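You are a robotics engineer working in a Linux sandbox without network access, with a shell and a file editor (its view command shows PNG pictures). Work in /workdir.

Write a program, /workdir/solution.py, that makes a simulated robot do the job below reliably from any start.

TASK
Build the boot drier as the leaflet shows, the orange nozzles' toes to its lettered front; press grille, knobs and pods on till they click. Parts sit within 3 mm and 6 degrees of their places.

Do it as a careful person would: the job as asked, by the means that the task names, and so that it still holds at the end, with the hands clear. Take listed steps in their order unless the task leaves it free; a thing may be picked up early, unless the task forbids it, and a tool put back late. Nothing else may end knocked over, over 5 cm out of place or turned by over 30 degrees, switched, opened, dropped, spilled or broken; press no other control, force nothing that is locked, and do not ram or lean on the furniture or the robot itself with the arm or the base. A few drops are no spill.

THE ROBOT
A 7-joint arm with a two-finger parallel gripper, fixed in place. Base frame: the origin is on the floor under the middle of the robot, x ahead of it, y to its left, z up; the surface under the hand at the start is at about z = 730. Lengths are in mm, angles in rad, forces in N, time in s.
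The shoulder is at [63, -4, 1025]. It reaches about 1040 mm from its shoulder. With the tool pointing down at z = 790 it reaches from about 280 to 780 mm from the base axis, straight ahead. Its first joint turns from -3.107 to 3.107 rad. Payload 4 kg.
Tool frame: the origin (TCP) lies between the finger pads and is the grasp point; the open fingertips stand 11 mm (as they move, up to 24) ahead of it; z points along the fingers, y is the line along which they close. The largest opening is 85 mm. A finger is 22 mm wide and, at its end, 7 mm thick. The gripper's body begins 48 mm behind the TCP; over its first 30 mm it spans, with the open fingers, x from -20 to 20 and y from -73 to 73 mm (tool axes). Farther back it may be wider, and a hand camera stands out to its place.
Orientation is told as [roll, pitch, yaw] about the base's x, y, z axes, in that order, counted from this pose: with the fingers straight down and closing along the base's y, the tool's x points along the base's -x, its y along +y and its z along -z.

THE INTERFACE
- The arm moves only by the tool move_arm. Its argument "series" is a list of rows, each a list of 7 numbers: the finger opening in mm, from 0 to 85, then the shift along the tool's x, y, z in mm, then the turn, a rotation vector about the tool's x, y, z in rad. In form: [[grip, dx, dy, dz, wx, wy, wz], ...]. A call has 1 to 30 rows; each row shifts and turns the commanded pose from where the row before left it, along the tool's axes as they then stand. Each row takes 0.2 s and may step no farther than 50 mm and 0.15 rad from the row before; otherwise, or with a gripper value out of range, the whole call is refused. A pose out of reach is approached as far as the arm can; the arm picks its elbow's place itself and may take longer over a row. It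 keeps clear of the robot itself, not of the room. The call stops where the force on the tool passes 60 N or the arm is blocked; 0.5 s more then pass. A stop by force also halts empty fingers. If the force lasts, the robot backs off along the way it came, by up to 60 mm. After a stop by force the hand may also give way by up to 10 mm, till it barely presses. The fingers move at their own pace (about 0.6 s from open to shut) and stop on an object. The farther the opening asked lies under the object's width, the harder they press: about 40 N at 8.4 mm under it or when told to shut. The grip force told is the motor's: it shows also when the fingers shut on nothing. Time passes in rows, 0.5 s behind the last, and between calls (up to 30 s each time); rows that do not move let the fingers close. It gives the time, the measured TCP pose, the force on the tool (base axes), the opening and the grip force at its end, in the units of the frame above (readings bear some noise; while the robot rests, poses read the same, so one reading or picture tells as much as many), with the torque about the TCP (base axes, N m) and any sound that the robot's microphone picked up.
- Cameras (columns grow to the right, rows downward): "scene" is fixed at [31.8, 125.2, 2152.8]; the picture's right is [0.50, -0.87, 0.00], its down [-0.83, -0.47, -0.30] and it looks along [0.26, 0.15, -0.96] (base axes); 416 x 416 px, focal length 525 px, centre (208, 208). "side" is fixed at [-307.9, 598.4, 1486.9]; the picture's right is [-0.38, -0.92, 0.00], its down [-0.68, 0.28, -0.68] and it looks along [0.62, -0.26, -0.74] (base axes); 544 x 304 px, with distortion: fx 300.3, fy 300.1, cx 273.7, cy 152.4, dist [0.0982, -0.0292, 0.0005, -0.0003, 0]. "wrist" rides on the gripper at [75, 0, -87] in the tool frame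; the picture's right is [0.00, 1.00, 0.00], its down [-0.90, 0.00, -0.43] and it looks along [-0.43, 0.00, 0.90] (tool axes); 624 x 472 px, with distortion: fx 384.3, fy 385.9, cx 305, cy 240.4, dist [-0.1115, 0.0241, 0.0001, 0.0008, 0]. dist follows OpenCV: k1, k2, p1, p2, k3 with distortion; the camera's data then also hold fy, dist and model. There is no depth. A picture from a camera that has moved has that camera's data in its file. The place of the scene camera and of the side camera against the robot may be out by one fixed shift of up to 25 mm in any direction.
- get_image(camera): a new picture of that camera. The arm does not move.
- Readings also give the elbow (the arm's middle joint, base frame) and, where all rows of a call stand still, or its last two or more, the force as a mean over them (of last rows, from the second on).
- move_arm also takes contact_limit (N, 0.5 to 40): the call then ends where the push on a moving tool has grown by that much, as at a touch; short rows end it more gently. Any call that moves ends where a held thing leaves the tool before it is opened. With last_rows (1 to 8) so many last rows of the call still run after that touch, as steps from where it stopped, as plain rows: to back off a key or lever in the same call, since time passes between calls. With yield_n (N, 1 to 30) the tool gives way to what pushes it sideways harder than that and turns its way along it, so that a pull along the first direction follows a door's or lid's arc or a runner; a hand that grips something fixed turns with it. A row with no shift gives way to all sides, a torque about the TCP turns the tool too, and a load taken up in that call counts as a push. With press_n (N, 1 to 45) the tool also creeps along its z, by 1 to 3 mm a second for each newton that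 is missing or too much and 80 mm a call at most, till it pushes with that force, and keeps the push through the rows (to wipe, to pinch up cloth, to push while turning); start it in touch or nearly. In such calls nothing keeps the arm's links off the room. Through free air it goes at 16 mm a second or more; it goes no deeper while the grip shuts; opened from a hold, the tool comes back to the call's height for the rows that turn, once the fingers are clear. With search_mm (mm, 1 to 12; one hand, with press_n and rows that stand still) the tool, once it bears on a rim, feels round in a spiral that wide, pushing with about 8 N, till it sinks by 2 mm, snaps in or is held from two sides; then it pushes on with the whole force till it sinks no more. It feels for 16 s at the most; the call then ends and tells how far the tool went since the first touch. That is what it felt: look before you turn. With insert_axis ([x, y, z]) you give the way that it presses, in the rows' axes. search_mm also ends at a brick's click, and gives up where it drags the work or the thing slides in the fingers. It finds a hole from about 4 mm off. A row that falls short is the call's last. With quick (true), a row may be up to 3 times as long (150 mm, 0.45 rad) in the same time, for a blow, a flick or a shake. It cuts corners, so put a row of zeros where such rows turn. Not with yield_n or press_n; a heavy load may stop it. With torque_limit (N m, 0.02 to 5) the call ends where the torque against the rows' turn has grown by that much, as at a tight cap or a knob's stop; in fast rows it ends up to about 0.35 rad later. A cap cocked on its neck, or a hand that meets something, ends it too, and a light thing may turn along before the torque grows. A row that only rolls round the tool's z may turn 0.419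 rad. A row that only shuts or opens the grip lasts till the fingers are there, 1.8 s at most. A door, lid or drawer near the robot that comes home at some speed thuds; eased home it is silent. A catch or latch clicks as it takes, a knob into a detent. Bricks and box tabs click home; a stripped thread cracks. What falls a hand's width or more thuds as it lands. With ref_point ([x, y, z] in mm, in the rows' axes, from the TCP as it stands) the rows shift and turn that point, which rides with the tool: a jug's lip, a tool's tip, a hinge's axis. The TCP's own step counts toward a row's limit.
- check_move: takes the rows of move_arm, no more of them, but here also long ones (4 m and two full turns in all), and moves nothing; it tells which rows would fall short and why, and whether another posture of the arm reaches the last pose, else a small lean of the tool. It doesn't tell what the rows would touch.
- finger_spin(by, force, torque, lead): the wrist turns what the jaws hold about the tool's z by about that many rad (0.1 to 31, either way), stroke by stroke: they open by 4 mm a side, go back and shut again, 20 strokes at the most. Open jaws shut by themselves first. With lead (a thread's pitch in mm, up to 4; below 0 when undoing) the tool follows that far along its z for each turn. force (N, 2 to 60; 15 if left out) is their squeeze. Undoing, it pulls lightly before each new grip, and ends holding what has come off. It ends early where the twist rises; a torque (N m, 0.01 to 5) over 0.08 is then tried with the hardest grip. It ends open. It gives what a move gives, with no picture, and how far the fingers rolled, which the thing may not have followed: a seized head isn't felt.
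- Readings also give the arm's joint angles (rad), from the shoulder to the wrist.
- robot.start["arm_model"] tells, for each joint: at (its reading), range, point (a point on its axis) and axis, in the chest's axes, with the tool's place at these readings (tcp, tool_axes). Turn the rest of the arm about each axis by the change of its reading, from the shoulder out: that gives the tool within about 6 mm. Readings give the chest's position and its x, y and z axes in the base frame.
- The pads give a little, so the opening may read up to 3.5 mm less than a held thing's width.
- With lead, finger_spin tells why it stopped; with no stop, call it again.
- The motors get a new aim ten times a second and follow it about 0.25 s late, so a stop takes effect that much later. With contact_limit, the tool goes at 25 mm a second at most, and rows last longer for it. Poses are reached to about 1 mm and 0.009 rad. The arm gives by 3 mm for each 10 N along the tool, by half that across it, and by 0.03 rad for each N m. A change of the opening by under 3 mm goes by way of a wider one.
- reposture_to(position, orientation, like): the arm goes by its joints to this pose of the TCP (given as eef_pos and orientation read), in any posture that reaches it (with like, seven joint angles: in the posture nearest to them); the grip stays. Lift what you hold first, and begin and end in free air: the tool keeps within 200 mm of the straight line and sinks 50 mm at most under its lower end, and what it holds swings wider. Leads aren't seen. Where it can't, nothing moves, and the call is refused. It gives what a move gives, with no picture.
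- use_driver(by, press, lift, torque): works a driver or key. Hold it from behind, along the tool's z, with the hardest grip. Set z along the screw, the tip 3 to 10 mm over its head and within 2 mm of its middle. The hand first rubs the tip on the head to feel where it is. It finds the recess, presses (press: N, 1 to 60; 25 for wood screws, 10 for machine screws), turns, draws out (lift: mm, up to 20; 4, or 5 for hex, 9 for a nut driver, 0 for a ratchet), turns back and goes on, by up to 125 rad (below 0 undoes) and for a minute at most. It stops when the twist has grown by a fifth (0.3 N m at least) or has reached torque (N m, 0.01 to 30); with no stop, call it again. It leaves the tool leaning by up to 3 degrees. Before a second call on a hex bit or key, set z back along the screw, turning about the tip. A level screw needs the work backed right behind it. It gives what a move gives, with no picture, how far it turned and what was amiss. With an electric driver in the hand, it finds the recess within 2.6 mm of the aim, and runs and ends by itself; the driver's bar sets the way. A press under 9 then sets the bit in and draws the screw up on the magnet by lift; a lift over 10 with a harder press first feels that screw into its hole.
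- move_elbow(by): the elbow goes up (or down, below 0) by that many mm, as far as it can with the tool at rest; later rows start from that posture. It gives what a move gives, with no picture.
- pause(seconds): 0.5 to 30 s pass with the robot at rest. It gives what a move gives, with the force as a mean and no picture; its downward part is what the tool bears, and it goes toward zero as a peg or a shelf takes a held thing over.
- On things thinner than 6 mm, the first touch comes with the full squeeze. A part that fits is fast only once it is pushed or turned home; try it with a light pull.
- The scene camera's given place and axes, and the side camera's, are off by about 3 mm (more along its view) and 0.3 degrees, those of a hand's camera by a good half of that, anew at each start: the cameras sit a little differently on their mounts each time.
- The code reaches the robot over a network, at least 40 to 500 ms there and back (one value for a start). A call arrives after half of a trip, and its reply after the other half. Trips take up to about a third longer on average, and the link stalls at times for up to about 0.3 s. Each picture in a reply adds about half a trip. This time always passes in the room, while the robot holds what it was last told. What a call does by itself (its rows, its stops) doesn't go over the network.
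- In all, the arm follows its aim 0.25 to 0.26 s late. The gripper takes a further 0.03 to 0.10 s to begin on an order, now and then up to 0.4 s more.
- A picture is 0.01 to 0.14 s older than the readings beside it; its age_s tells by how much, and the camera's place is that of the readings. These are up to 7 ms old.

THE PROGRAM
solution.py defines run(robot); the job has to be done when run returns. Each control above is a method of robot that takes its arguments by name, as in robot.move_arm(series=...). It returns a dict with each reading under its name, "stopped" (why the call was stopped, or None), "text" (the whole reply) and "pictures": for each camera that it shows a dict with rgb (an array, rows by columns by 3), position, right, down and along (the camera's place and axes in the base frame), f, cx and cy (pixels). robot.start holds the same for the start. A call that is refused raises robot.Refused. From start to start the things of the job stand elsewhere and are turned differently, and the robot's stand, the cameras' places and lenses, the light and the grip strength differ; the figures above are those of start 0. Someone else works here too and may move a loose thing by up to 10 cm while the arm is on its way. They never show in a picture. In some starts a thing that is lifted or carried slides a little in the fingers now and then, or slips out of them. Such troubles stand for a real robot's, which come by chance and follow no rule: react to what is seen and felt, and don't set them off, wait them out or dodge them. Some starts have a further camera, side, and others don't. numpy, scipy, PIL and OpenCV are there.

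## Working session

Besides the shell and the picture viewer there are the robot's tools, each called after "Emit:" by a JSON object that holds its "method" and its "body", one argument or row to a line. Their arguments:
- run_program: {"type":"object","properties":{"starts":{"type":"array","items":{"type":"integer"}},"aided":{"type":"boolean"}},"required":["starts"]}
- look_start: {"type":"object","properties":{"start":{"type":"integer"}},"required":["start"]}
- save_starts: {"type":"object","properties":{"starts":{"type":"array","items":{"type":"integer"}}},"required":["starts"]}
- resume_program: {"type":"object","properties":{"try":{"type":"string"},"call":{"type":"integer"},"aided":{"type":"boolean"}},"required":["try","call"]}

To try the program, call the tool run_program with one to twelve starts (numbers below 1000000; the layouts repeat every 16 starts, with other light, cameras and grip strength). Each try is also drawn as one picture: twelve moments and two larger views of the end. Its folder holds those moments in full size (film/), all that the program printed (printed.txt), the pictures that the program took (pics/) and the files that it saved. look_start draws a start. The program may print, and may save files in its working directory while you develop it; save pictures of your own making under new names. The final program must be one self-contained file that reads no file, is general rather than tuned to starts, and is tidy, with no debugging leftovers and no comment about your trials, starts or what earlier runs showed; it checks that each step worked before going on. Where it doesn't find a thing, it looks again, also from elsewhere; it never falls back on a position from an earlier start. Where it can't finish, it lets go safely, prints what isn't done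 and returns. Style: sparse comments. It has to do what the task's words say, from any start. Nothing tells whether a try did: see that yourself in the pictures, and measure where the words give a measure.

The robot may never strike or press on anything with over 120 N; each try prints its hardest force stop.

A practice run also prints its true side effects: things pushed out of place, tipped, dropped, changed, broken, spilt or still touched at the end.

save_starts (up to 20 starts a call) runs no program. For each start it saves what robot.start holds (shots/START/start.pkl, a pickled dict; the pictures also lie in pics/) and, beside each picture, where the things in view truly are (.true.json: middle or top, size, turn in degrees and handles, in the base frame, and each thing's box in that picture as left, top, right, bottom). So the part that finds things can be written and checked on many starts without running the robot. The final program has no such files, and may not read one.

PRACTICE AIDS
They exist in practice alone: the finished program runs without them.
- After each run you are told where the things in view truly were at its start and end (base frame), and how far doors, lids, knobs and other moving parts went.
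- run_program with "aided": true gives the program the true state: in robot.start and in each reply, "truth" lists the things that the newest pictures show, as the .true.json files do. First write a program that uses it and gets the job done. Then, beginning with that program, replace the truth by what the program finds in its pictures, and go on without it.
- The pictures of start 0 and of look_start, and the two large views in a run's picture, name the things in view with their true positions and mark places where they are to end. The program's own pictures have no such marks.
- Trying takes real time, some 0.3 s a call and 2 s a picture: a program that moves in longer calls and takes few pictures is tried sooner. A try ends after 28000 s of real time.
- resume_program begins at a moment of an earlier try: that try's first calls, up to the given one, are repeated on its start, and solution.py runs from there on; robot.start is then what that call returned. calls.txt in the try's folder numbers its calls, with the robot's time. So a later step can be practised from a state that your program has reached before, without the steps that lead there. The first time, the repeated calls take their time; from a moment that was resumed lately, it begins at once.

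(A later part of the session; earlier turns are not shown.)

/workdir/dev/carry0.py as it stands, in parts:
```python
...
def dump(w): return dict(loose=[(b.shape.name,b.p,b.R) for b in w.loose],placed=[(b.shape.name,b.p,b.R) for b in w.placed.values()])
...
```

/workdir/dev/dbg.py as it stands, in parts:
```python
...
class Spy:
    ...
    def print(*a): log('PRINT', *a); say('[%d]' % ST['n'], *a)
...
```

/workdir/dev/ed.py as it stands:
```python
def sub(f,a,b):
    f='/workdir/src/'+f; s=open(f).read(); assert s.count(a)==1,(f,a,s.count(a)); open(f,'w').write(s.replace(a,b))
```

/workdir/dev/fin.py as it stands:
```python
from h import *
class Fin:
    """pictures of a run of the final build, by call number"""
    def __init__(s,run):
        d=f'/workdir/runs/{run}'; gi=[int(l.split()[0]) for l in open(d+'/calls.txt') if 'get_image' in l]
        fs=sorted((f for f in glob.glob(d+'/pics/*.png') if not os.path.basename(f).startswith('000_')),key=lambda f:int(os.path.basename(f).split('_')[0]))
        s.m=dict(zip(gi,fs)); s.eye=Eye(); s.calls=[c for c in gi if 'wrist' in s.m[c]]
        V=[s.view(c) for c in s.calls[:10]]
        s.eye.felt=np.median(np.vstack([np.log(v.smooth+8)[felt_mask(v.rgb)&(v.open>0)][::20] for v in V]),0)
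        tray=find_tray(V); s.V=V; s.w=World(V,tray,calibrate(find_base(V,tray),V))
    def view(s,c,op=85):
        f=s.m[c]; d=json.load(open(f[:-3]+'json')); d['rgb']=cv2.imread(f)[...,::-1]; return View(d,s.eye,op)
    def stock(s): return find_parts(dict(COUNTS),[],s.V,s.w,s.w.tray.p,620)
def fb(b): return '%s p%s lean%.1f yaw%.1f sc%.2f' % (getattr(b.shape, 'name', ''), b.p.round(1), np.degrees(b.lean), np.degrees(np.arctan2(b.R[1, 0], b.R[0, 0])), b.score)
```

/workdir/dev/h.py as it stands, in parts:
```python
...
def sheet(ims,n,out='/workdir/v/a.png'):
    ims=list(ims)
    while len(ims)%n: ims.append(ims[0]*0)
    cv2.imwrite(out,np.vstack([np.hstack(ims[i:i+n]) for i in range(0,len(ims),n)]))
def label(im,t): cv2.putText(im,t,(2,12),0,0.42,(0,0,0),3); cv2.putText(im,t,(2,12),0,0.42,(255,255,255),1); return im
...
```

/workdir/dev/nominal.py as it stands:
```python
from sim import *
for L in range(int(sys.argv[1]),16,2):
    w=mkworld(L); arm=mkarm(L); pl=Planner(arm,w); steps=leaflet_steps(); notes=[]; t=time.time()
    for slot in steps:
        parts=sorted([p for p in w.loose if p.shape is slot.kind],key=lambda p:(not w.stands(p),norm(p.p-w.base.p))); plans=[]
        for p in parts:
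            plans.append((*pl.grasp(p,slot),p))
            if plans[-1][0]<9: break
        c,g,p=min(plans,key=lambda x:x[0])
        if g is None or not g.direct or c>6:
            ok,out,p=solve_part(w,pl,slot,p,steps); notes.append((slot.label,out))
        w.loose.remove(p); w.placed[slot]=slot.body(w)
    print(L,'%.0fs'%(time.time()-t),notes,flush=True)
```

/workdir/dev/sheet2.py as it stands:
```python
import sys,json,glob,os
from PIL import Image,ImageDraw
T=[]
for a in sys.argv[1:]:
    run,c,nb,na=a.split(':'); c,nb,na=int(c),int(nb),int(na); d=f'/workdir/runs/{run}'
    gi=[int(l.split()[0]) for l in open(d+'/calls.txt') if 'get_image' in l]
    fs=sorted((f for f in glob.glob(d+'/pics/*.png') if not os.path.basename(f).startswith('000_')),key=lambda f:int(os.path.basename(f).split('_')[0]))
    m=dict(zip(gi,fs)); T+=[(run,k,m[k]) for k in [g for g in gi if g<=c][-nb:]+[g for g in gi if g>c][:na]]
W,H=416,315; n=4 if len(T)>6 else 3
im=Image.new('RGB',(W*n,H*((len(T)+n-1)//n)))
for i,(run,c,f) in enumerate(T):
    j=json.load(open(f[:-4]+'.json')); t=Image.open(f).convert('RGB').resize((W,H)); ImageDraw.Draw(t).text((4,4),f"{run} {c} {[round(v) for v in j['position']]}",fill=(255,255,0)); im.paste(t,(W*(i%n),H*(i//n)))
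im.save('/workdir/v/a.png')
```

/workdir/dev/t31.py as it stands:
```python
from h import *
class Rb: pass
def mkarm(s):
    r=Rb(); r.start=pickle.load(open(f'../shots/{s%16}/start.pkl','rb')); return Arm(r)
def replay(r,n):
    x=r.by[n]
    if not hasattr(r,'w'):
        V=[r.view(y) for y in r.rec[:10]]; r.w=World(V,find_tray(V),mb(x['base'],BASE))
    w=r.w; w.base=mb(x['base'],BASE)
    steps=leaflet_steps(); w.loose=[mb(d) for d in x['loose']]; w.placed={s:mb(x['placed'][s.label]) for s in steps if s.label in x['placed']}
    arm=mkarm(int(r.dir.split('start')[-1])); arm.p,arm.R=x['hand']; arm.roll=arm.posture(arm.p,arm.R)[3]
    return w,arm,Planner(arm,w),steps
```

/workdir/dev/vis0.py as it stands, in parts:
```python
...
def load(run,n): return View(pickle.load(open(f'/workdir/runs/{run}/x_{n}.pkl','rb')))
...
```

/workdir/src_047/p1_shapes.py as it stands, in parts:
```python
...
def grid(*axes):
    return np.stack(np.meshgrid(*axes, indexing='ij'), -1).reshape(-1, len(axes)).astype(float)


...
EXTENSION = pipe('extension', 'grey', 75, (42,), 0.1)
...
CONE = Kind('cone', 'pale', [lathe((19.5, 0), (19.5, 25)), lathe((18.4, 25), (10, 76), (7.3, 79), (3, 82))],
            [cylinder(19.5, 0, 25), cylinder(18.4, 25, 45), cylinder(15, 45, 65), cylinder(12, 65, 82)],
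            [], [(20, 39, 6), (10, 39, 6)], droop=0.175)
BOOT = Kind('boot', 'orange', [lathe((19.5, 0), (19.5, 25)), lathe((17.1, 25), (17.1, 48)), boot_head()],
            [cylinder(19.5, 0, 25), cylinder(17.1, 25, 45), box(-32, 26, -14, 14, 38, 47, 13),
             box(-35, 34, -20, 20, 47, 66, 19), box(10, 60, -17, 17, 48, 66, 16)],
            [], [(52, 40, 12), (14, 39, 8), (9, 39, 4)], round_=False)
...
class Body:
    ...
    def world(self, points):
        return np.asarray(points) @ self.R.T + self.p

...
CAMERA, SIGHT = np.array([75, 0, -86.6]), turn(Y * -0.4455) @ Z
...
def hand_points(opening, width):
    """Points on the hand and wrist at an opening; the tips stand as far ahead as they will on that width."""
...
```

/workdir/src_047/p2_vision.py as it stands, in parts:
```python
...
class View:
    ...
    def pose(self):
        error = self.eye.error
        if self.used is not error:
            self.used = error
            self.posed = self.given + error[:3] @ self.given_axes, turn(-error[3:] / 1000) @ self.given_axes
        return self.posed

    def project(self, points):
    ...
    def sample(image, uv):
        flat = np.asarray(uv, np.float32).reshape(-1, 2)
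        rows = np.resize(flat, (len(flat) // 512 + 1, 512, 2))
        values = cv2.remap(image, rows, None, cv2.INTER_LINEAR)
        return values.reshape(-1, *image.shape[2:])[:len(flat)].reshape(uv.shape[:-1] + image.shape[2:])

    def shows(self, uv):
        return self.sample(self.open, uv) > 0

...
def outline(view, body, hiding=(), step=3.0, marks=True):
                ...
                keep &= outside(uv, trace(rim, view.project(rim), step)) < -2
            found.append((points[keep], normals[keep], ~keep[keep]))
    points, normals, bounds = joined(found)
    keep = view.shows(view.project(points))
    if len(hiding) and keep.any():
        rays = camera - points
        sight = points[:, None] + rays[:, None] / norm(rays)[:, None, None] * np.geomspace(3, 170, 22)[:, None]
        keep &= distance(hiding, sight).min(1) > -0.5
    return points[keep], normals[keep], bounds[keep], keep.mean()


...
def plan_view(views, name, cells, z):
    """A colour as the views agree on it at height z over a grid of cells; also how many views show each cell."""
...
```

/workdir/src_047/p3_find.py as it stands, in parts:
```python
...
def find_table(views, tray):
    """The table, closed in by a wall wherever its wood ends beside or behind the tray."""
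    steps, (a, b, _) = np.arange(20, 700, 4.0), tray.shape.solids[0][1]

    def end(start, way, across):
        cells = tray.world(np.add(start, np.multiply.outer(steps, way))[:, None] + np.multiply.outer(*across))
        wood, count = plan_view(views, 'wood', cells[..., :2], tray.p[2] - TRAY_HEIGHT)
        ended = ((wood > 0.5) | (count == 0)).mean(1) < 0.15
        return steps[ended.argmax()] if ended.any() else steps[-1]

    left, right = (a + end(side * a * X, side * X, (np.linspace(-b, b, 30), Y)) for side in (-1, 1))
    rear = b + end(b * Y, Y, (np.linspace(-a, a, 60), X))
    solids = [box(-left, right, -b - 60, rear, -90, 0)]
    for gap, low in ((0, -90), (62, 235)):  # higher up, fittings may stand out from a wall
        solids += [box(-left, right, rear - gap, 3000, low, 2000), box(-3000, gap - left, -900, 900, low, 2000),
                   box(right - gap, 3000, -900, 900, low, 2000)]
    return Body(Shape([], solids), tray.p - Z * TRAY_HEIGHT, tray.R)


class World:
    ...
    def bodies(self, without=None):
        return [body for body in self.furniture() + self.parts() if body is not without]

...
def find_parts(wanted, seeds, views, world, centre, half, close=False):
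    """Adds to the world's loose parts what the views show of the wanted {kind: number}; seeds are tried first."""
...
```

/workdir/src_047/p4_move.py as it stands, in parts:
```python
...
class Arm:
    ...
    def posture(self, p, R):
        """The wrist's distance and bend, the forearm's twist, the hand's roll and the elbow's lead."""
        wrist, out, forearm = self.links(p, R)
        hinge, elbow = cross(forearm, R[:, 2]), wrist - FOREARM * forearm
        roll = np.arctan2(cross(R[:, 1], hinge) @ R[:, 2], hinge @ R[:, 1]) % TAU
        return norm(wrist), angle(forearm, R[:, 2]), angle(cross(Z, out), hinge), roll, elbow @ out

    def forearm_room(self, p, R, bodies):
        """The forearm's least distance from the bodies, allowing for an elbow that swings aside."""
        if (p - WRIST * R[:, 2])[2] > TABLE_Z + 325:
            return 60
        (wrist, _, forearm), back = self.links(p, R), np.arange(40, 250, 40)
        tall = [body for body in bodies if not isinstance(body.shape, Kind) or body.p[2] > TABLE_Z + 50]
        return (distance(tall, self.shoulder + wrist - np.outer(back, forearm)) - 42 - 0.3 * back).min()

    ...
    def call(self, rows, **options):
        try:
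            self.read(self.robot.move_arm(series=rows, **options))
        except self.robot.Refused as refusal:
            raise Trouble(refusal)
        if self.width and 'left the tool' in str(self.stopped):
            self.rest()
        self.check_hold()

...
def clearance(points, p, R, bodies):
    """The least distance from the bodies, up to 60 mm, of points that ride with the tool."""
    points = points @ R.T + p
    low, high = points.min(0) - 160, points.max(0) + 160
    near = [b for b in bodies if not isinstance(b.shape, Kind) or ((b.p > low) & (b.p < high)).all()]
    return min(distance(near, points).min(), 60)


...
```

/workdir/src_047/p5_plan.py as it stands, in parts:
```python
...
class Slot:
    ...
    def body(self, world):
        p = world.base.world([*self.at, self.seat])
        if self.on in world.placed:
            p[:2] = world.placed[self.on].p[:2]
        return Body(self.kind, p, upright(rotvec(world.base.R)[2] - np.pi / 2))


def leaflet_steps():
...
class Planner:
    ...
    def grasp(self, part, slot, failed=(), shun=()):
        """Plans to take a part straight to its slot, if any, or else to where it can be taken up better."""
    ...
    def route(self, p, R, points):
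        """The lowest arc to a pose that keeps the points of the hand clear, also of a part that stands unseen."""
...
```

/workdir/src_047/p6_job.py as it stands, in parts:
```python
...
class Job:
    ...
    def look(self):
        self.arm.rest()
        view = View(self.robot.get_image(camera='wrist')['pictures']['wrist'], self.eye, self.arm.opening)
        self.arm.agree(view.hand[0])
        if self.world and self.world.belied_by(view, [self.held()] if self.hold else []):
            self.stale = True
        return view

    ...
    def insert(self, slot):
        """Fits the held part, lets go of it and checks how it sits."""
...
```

```bash
cd /workdir; awk '$1>=455 && $1<=560 {printf "%s %s %s; ", $1,$2,$4}' runs/048_start115/calls.txt | sed 's/move_arm/m/g; s/get_image/I/g; s/pause/p/g'; python - <<'EOF'
import glob,os,json
d='/workdir/runs/048_start115'
gi=[int(l.split()[0]) for l in open(d+'/calls.txt') if 'get_image' in l]
fs=sorted((f for f in glob.glob(d+'/pics/*.png') if not os.path.basename(f).startswith('000_')),key=lambda f:int(os.path.basename(f).split('_')[0]))
print()
print([(c,[round(v) for v in json.load(open(f[:-3]+'json'))['position']]) for c,f in zip(gi,fs) if 420<c<560])
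EOF
```

```text
455 732.3 m; 456 733.4 p; 457 733.5 I; 458 737.7 m; 459 738.8 p; 460 738.9 I; 461 743.0 m; 462 744.1 p; 463 744.2 I; 464 751.5 m; 465 752.6 p; 466 755.2 m; 467 756.3 p; 468 756.5 I; 469 758.7 m; 470 760.0 p; 471 760.1 I; 472 762.4 m; 473 763.5 p; 474 763.6 I; 475 765.9 m; 476 767.0 p; 477 767.1 I; 478 769.4 m; 479 770.5 p; 480 770.6 I; 481 777.1 m; 482 778.2 p; 483 778.3 I; 484 780.6 m; 485 781.7 p; 486 781.8 I; 487 784.1 m; 488 785.2 p; 489 785.3 I; 490 787.6 m; 491 788.7 p; 492 789.0 I; 493 791.3 m; 494 792.4 p; 495 792.5 I; 496 797.2 m; 497 798.3 p; 498 798.5 I; 499 802.6 m; 500 803.7 p; 501 803.9 I; 502 808.0 m; 503 809.1 p; 504 809.2 I; 505 816.5 m; 506 817.6 p; 507 819.9 move_elbow; 508 822.5 m; 509 823.6 p; 510 823.7 I; 511 826.0 m; 512 827.1 p; 513 827.2 I; 514 829.5 m; 515 830.6 p; 516 830.7 I; 517 833.0 m; 518 834.1 p; 519 834.2 I; 520 836.5 m; 521 837.6 p; 522 837.7 I; 523 844.2 m; 524 845.3 p; 525 845.4 I; 526 847.7 m; 527 848.8 p; 528 849.0 I; 529 851.2 m; 530 852.3 p; 531 852.5 I; 532 854.7 m; 533 855.8 p; 534 856.0 I; 535 858.2 m; 536 859.3 p; 537 859.4 I; 538 864.0 m; 539 865.1 p; 540 865.2 I; 541 869.4 m; 542 870.5 p; 543 870.6 I; 544 874.8 m; 545 875.9 p; 546 876.0 I; 547 882.3 m; 548 883.4 p; 549 886.0 m; 550 887.1 p; 551 887.2 I; 552 889.5 m; 553 890.6 p; 554 890.7 I; 555 893.0 m; 556 894.1 p; 557 894.2 I; 558 896.6 m; 559 897.8 p; 560 897.9 I; 
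[(425, [568, -7, 1072]), (428, [785, -346, 982]), (431, [709, -226, 937]), (435, [575, -384, 938]), (439, [732, -373, 976]), (446, [767, -373, 865]), (450, [387, -355, 901]), (457, [347, -437, 957]), (460, [538, -379, 956]), (463, [481, -190, 957]), (468, [492, -359, 1197]), (471, [597, -162, 1197]), (474, [623, 57, 1197]), (477, [552, 271, 1196]), (480, [405, 445, 1197]), (483, [497, 356, 1196]), (486, [601, 161, 1198]), (489, [618, -62, 1195]), (492, [550, -279, 1196]), (495, [404, -445, 1198]), (498, [349, -438, 957]), (501, [539, -379, 955]), (504, [480, -191, 957]), (510, [493, -360, 1197]), (513, [600, -165, 1198]), (516, [621, 61, 1198]), (519, [550, 272, 1194]), (522, [408, 442, 1197]), (525, [496, 356, 1198]), (528, [599, 162, 1198]), (531, [621, -65, 1196]), (534, [551, -277, 1195]), (537, [406, -445, 1195]), (540, [350, -437, 959]), (543, [536, -379, 954]), (546, [481, -189, 956]), (551, [493, -360, 1196]), (554, [599, -166, 1198]), (557, [620, 62, 1195])]
```

```bash
cd /workdir && python dev/sheet2.py 048_start115:468:8:0
```

```text
(no output)
```

View /workdir/v/a.png

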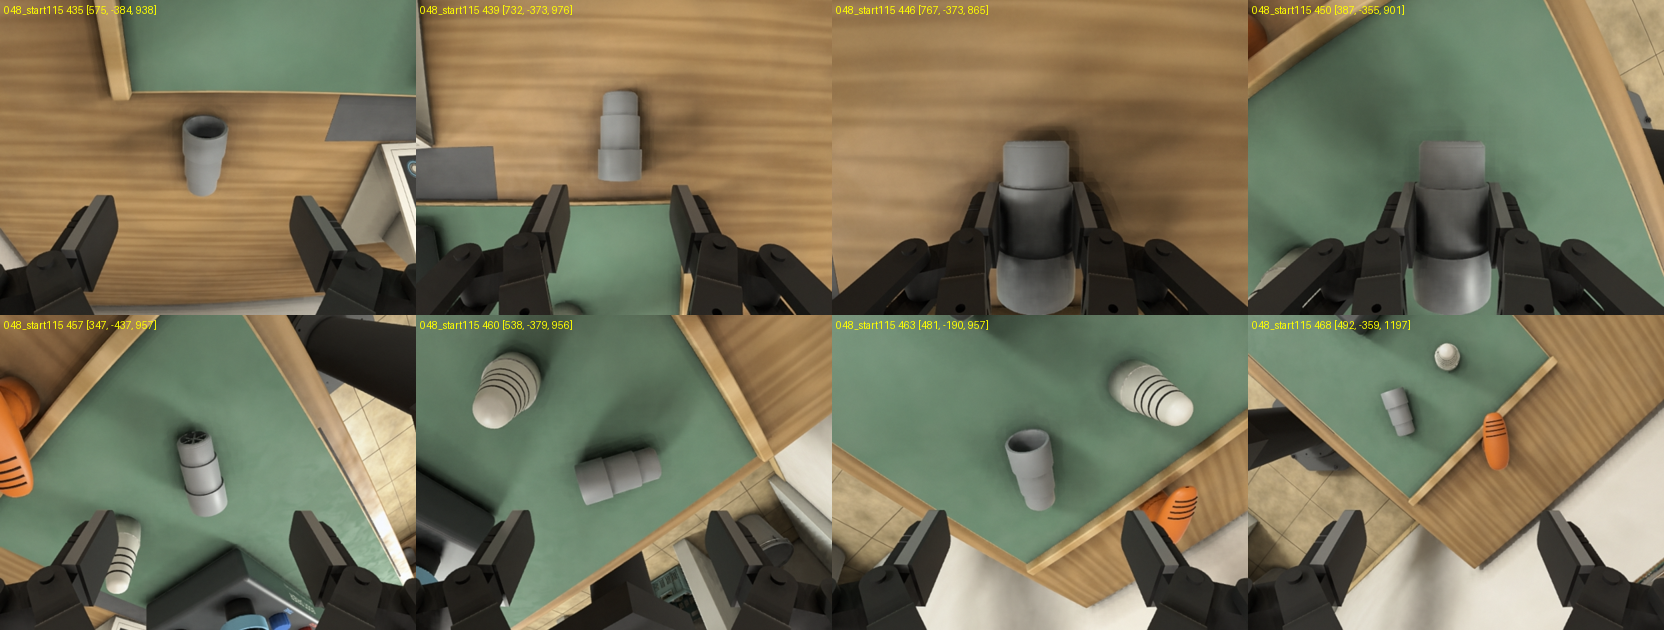

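```bash
cd /workdir && cat > dev/t83.py <<'EOF'
from fin import *
for run in ('048_start99','048_start115'):
    F=Fin(run); w=F.w; print(run,'tray',w.tray.p,w.tray.shape.solids[0][1],'table',w.table.shape.solids[0][:2], 'right wall y', w.table.world(np.array(w.table.shape.solids[0][0])+[w.table.shape.solids[0][1][0],0,0]))
F.stock(); steps=leaflet_steps()
for s in steps[:15]:
    w.placed[s]=s.body(w)
w.loose=[p for p in w.loose if p.shape in (CONE,BOOT)]
V=[F.view(c) for c in (457,460,463)]
part=find_parts({EXTENSION:1},[],V,w,np.array([415,-312,742.]),100,close=True)[0]; print(fb(part))
arm=Arm.__new__(Arm); arm.shoulder=np.array([63,-4,1025.]); pl=Planner(arm,w)
arm.p,arm.R=V[-1].hand; arm.roll=arm.posture(arm.p,arm.R)[3]; print('from',arm.p,arm.roll)
c,g=pl.grasp(part,steps[15]); print(c,g.pose()[0],g.pose()[1][:,2],g.back,arm.posture(*g.pose()))
pts=hand_points(round(g.opening),round(g.opening))
for i,(p,R) in enumerate(pl.route(*g.pose(g.back),pts)):
    P=pts@R.T+p; print(i+1,p.round(),'z',R[:,2].round(2),'cam',(p+R@CAMERA).round(),'wrist',(p-310*R[:,2]).round(),'min y %.0f'%P[:,1].min(),round(clearance(pts,p,R,w.bodies())),round(arm.forearm_room(p,R,w.bodies())))
EOF
cd dev && python t83.py; ls ../runs/048_start115/film
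```

```text
048_start99 tray [481.5   -4.5  742.38] [424.5 177.5  15. ] table (array([-236.,  318.,  -45.]), array([884.5, 555.5,  45. ])) right wall y [ 799.5  -653.    685.38]
048_start115 tray [481.5   -4.5  742.23] [421.5 177.5  15. ] table (array([  0., 318., -45.]), array([1117.5,  555.5,   45. ])) right wall y [  799.5  -1122.     685.23]
extension p[ 433.6 -281.1  763.7] lean94.7 yaw-29.7 sc0.94
from [ 432.93 -263.83  884.31] 4.271831195358691
14.738647105265636 [ 408.06 -325.67  766.32] [ 0.42  0.73 -0.54] 135.0 (np.float64(595.5560118351369), np.float64(1.4782943712403707), np.float64(0.719487003323235), np.float64(5.769641149995189), np.float64(391.58916032785186))
1 [ 429. -279.  884.] z [ 0.03 -0.11 -0.99] cam [ 475. -212.  965.] wrist [ 420. -245. 1192.] min y -328 60 60
2 [ 423. -294.  883.] z [ 0.04 -0.   -1.  ] cam [ 467. -235.  971.] wrist [ 410. -293. 1193.] min y -351 60 60
3 [ 418. -309.  882.] z [ 0.07  0.1  -0.99] cam [ 458. -259.  977.] wrist [ 397. -341. 1190.] min y -395 60 60
4 [ 412. -324.  882.] z [ 0.1   0.21 -0.97] cam [ 448. -283.  983.] wrist [ 382. -388. 1184.] min y -447 60 60
5 [ 405. -338.  881.] z [ 0.13  0.3  -0.94] cam [ 436. -308.  987.] wrist [ 364. -433. 1173.] min y -498 60 60
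6 [ 397. -353.  880.] z [ 0.17  0.4  -0.9 ] cam [ 423. -333.  990.] wrist [ 344. -476. 1160.] min y -546 60 60
7 [ 389. -368.  880.] z [ 0.22  0.48 -0.85] cam [ 408. -357.  992.] wrist [ 322. -517. 1143.] min y -590 60 60
8 [ 381. -382.  879.] z [ 0.27  0.56 -0.78] cam [ 392. -382.  993.] wrist [ 298. -555. 1122.] min y -631 60 60
9 [ 372. -396.  878.] z [ 0.32  0.63 -0.71] cam [ 374. -406.  992.] wrist [ 273. -591. 1099.] min y -669 60 60
10 [ 362. -410.  878.] z [ 0.37  0.68 -0.63] cam [ 355. -430.  990.] wrist [ 248. -622. 1073.] min y -702 60 60
11 [ 352. -424.  877.] z [ 0.42  0.73 -0.54] cam [ 336. -452.  987.] wrist [ 222. -650. 1045.] min y -730 60 281
12 [ 352. -424.  877.] z [ 0.42  0.73 -0.54] cam [ 336. -452.  987.] wrist [ 222. -650. 1045.] min y -730 60 281
13 [ 352. -424.  839.] z [ 0.42  0.73 -0.54] cam [ 336. -452.  949.] wrist [ 222. -650. 1007.] min y -730 60 245
14 [ 352. -424.  839.] z [ 0.42  0.73 -0.54] cam [ 336. -452.  949.] wrist [ 222. -650. 1007.] min y -730 60 245
15 [ 352. -424.  839.] z [ 0.42  0.73 -0.54] cam [ 336. -452.  949.] wrist [ 222. -650. 1007.] min y -730 60 245
00_0s.png
01_37s.png
02_100s.png
03_147s.png
04_208s.png
05_331s.png
06_458s.png
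07_701s.png
08_820s.png
09_961s.png
10_1189s.png
11_1343s.png
```

View /workdir/runs/048_start115/film.png

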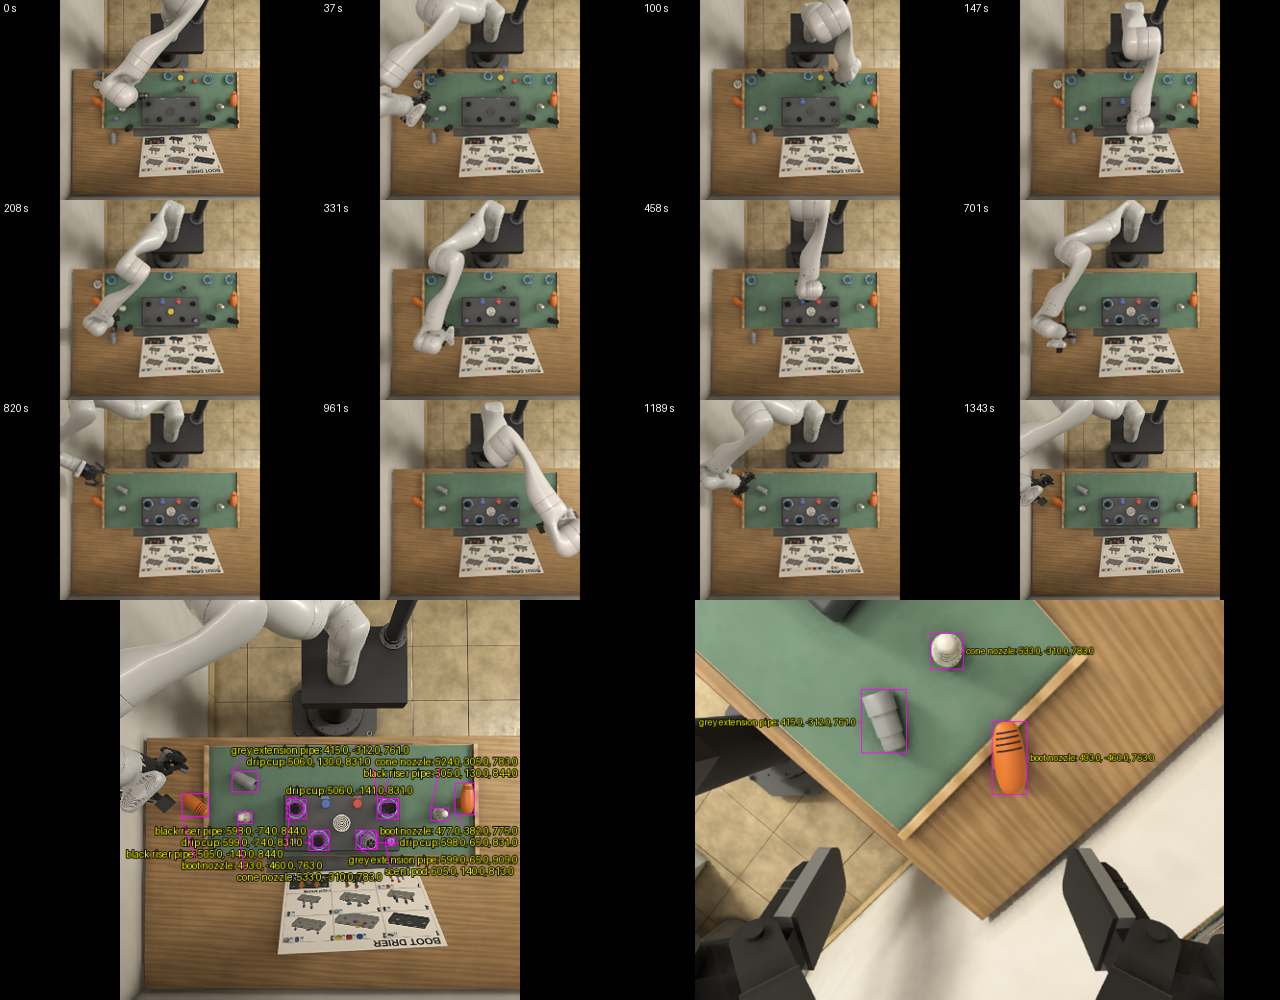

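```bash
cd /workdir; cat > dev/t84.py <<'EOF'
from fin import *
from multiprocessing import Pool
def one(run):
    try: F=Fin(run)
    except Exception as e: return None
    w=F.w; tray=w.tray; a,b,_=tray.shape.solids[0][1]
    cells=tray.world(grid(np.arange(-a-500,a+500,4.),np.arange(-b-100,b+500,4.),[0])).reshape(len(np.arange(-a-500,a+500,4.)),-1,3)
    wood,count=plan_view(F.V,'wood',cells[...,:2],tray.p[2]-12)
    m,h,_=w.table.shape.solids[0]
    return dict(run=run,L=int(run.split('start')[1])%16,left=h[0]-m[0]-a,right=h[0]+m[0]-a,rear=m[1]+h[1]-b,tray=(tray.p,tray.R,(a,b)),wood=wood.astype(np.float16),count=count.astype(np.uint8),err=F.eye.error,felt=F.eye.felt)
if __name__=='__main__':
    runs=[os.path.basename(d) for n in ('014','015','032','034','036','047','048') for d in sorted(glob.glob(f'/workdir/runs/{n}_*'))]
    R=[r for r in Pool(4).map(one,runs) if r]; pickle.dump(R,open('/workdir/dev/tables.pkl','wb'))
    for L in range(16): print(L,' '.join('%s:%d/%d/%d'%(r['run'].split('start')[1],r['left'],r['right'],r['rear']) for r in R if r['L']==L))
EOF
nproc; cd dev && time python t84.py
```

```text
2
0 48:696/224/696 64:696/224/696 80:696/224/696 112:696/220/696 96:696/220/696
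1 49:696/220/696 65:696/224/696 113:696/224/696 97:696/220/696
2 50:696/224/696 66:696/224/696 82:696/224/696 114:696/220/696 98:696/224/696
3 51:696/220/696 67:696/224/696 83:696/224/696 115:696/696/696 99:696/224/696
4 52:696/696/696 68:696/220/696 84:696/224/696
5 53:696/696/696 69:696/224/696 85:696/228/696
6 38:696/224/696 54:696/220/696 70:696/220/696 86:696/220/696
7 39:696/220/696 55:696/224/696 71:696/220/696 87:696/228/696
8 40:696/220/696 56:696/220/696 72:696/220/696 88:696/220/696
9 41:696/220/696 57:696/224/696 73:696/220/696 89:696/224/696
10 42:696/224/696 58:696/224/696 74:696/220/696 90:696/228/696
11 43:696/244/696 59:696/244/696 75:696/244/696 91:696/248/696
12 44:696/224/696 60:696/228/696 76:696/224/696 92:696/228/696 108:696/228/696
13 45:696/224/696 61:696/224/696 77:696/220/696 93:696/696/696 109:696/224/696
14 46:696/228/696 62:696/228/696 78:696/224/696 94:696/224/696 110:696/228/696
15 47:696/228/696 63:696/228/696 79:696/228/696 95:696/228/696 111:696/228/696
real	0m54.457s
user	1m40.250s
sys	0m3.016s
```

```bash
cd /workdir && cat > dev/t85.py <<'EOF'
from fin import *
R=pickle.load(open('/workdir/dev/tables.pkl','rb')); ims=[]
for n in ('115','52','53','93','99','43'):
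    r=next(r for r in R if r['run'].endswith('start'+n)); F=Fin(r['run']); tray=F.w.tray; a,b,_=tray.shape.solids[0][1]
    xs,ys=np.arange(-a-500,a+500,4.),np.arange(-b-100,b+500,4.)
    cells=tray.world(grid(xs,ys,[0])).reshape(len(xs),-1,3); cells[...,2]=tray.p[2]-12
    tot=np.zeros(cells.shape); cnt=np.zeros(cells.shape[:2])
    for v in F.V:
        uv=v.project(cells); s=v.shows(uv); tot+=s[...,None]*v.sample(v.smooth,uv); cnt+=s
    rgb=(tot/np.maximum(cnt,1)[...,None])[...,::-1].astype(np.uint8)
    wood=np.dstack([r['wood'].astype(float)*255]*3).astype(np.uint8); wood[r['count']==0]=(120,0,0)
    ims.append(label(cv2.resize(np.vstack([rgb.transpose(1,0,2)[::-1],wood.transpose(1,0,2)[::-1]]),(460,480)).copy(),n))
    j=np.abs(ys)<b; i=np.searchsorted(xs,a+np.array([100,180,240,280,320,360]))
    print(n,[(np.round(np.mean([v for v in (r['wood'][k,j]>0.5)]),2),np.round((r['count'][k,j]==0).mean(),2)) for k in i])
sheet(ims,3)
EOF
cd dev && python t85.py | sed 's/np.float64//g'
```

```text
115 [((0.86), (0.0)), ((0.99), (0.01)), ((0.0), (0.38)), ((0.0), (0.41)), ((0.0), (0.43)), ((0.0), (0.61))]
52 [((1.0), (0.0)), ((1.0), (0.0)), ((0.0), (0.38)), ((0.0), (0.42)), ((0.0), (0.54)), ((0.0), (0.66))]
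53 [((0.97), (0.0)), ((0.97), (0.03)), ((0.0), (0.32)), ((0.0), (0.4)), ((0.0), (0.43)), ((0.0), (0.51))]
93 [((1.0), (0.0)), ((0.87), (0.13)), ((0.0), (0.37)), ((0.0), (0.37)), ((0.0), (0.54)), ((0.0), (0.73))]
99 [((1.0), (0.0)), ((1.0), (0.0)), ((0.0), (0.03)), ((0.0), (0.23)), ((0.0), (0.36)), ((0.0), (0.42))]
43 [((0.88), (0.0)), ((1.0), (0.0)), ((0.88), (0.0)), ((0.0), (0.05)), ((0.0), (0.32)), ((0.0), (0.34))]
```

View /workdir/v/a.png

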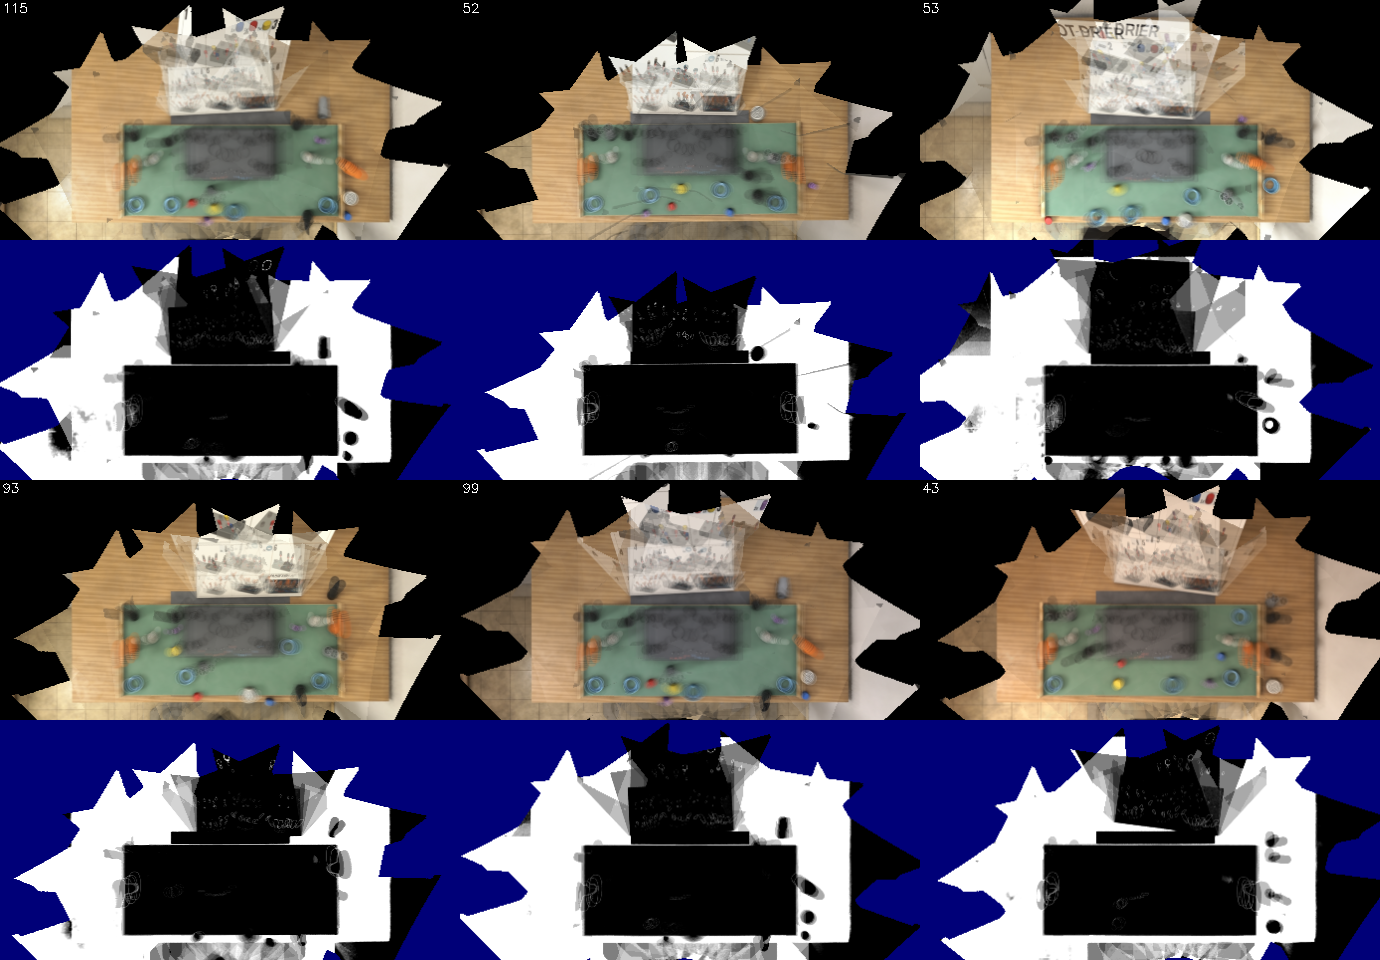

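```bash
cd /workdir && python - <<'EOF'
import sys; sys.path.insert(0,'dev')
from ed import sub
sub('p3_find.py', """        ended = ((wood > 0.5) | (count == 0)).mean(1) < 0.15
""", """        seen = (count > 0).mean(1)
        ended = (seen > 0.2) & ((wood > 0.5).mean(1) < 0.15 * seen)
""")
sub('p3_find.py', """(np.linspace(-a, a, 60), X))""", """(np.outer([-1, 1], np.linspace(0.75 * a, a + 80, 15)).ravel(), X))""")
sub('p2_vision.py', "bounds[keep], keep.mean()", "bounds[keep], keep.sum() / max(len(keep), 1)")
EOF
awk 'length>120' src/*.py; cd dev && python t84.py; grep -n "^def hand_points" -A22 ../src/p1_shapes.py
```

```text
0 48:696/224/696 64:696/224/696 80:696/224/696 112:696/220/696 96:696/220/696
1 49:696/220/696 65:696/224/696 113:696/224/696 97:696/220/696
2 50:696/224/696 66:696/224/696 82:696/224/696 114:696/220/696 98:696/224/696
3 51:696/220/696 67:696/224/696 83:696/224/696 115:696/224/696 99:696/224/696
4 52:696/220/696 68:696/220/696 84:696/224/696
5 53:696/228/696 69:696/224/696 85:696/228/696
6 38:696/224/696 54:696/220/696 70:696/220/696 86:696/220/696
7 39:696/220/696 55:696/224/696 71:696/220/696 87:696/228/696
8 40:696/220/696 56:696/220/696 72:696/220/696 88:696/220/696
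9 41:696/220/696 57:696/224/696 73:696/220/696 89:696/224/696
10 42:696/224/696 58:696/224/696 74:696/220/696 90:696/228/696
11 43:696/244/696 59:696/244/696 75:696/244/696 91:696/248/696
12 44:696/224/696 60:696/228/696 76:696/224/696 92:696/228/696 108:696/228/696
13 45:696/224/696 61:696/224/696 77:696/220/696 93:696/220/696 109:696/224/696
14 46:696/228/696 62:696/228/696 78:696/224/696 94:696/224/696 110:696/228/696
15 47:696/228/696 63:696/228/696 79:696/228/696 95:696/228/696 111:696/228/696
232:def hand_points(opening, width):
233-    """Points on the hand and wrist at an opening; the tips stand as far ahead as they will on that width."""
234-    points = [grid(np.linspace(-20, 20, 5), np.linspace(-20, 20, 5), [-48]),
235-              grid([52, 76, 100], np.linspace(-44, 44, 5), [-76, -122])]
236-    rings = [(38, -75), (56, -83), (56, -112)] + [(48, z) for z in range(-150, -380, -45)]
237-    points += [ring(r, z)[::3] for r, z in rings]
238-    for (half, section), step in zip(finger_sections(opening), (7, 12, 18)):
239-        rim = np.vstack([np.linspace(a, b, int(norm(b - a) / step) + 1, endpoint=False)
240-                         for a, b in zip(section, np.roll(section, -1, 0))])
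241-        rim[:, 1] += tip_ahead(width) - tip_ahead(opening)
242-        for x, side in grid(np.linspace(-half, half, 5 if step == 7 else 3), [-1, 1]):
243-            points.append(np.c_[np.full(len(rim), x), rim * [side, 1]])
244-    return np.vstack(points)
245-
```

```bash
cd /workdir; grep -n "barred" src/*.py; python - <<'EOF'
import pickle, numpy as np
R=pickle.load(open('/workdir/dev/tables.pkl','rb')); S=[]
for r in R:
    a,b=r['tray'][2]; xs,ys=np.arange(-a-500,a+500,4.),np.arange(-b-100,b+500,4.); j=np.abs(ys)<b
    i=np.searchsorted(xs,a+r['right']+8); k=slice(np.searchsorted(xs,a+20),np.searchsorted(xs,a+r['right']-16))
    S.append(((r['count'][i,j]>0).mean(), (r['wood'][i,j]>0.5).mean(), ((r['wood'][k][:,j]>0.5).mean(1)/(r['count'][k][:,j]>0).mean(1)).min()))
S=np.array(S); print('seen at edge min',S[:,0].min(),'wood beyond max',S[:,1].max(),'wood share before min',S[:,2].min())
EOF
grep -n "Arm.__new__\|class.*Arm" dev/sim.py dev/nominal.py dev/t31.py | head
```

```text
seen at edge min 0.6404494382022472 wood beyond max 0.022988505747126436 wood share before min 0.5172413793103449
```

```bash
cd /workdir; ls; ls src; wc -l src/*
```

```text
dev
pics
runs
shots
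solution.py
src
src_011
src_012
src_014
src_015
src_024
src_031
src_034
src_036
src_045
src_047
start0
v
p1_shapes.py
p2_vision.py
p3_find.py
p4_move.py
p5_plan.py
p6_job.py
  245 src/p1_shapes.py
  293 src/p2_vision.py
  396 src/p3_find.py
  231 src/p4_move.py
  348 src/p5_plan.py
  474 src/p6_job.py
 1987 total
```

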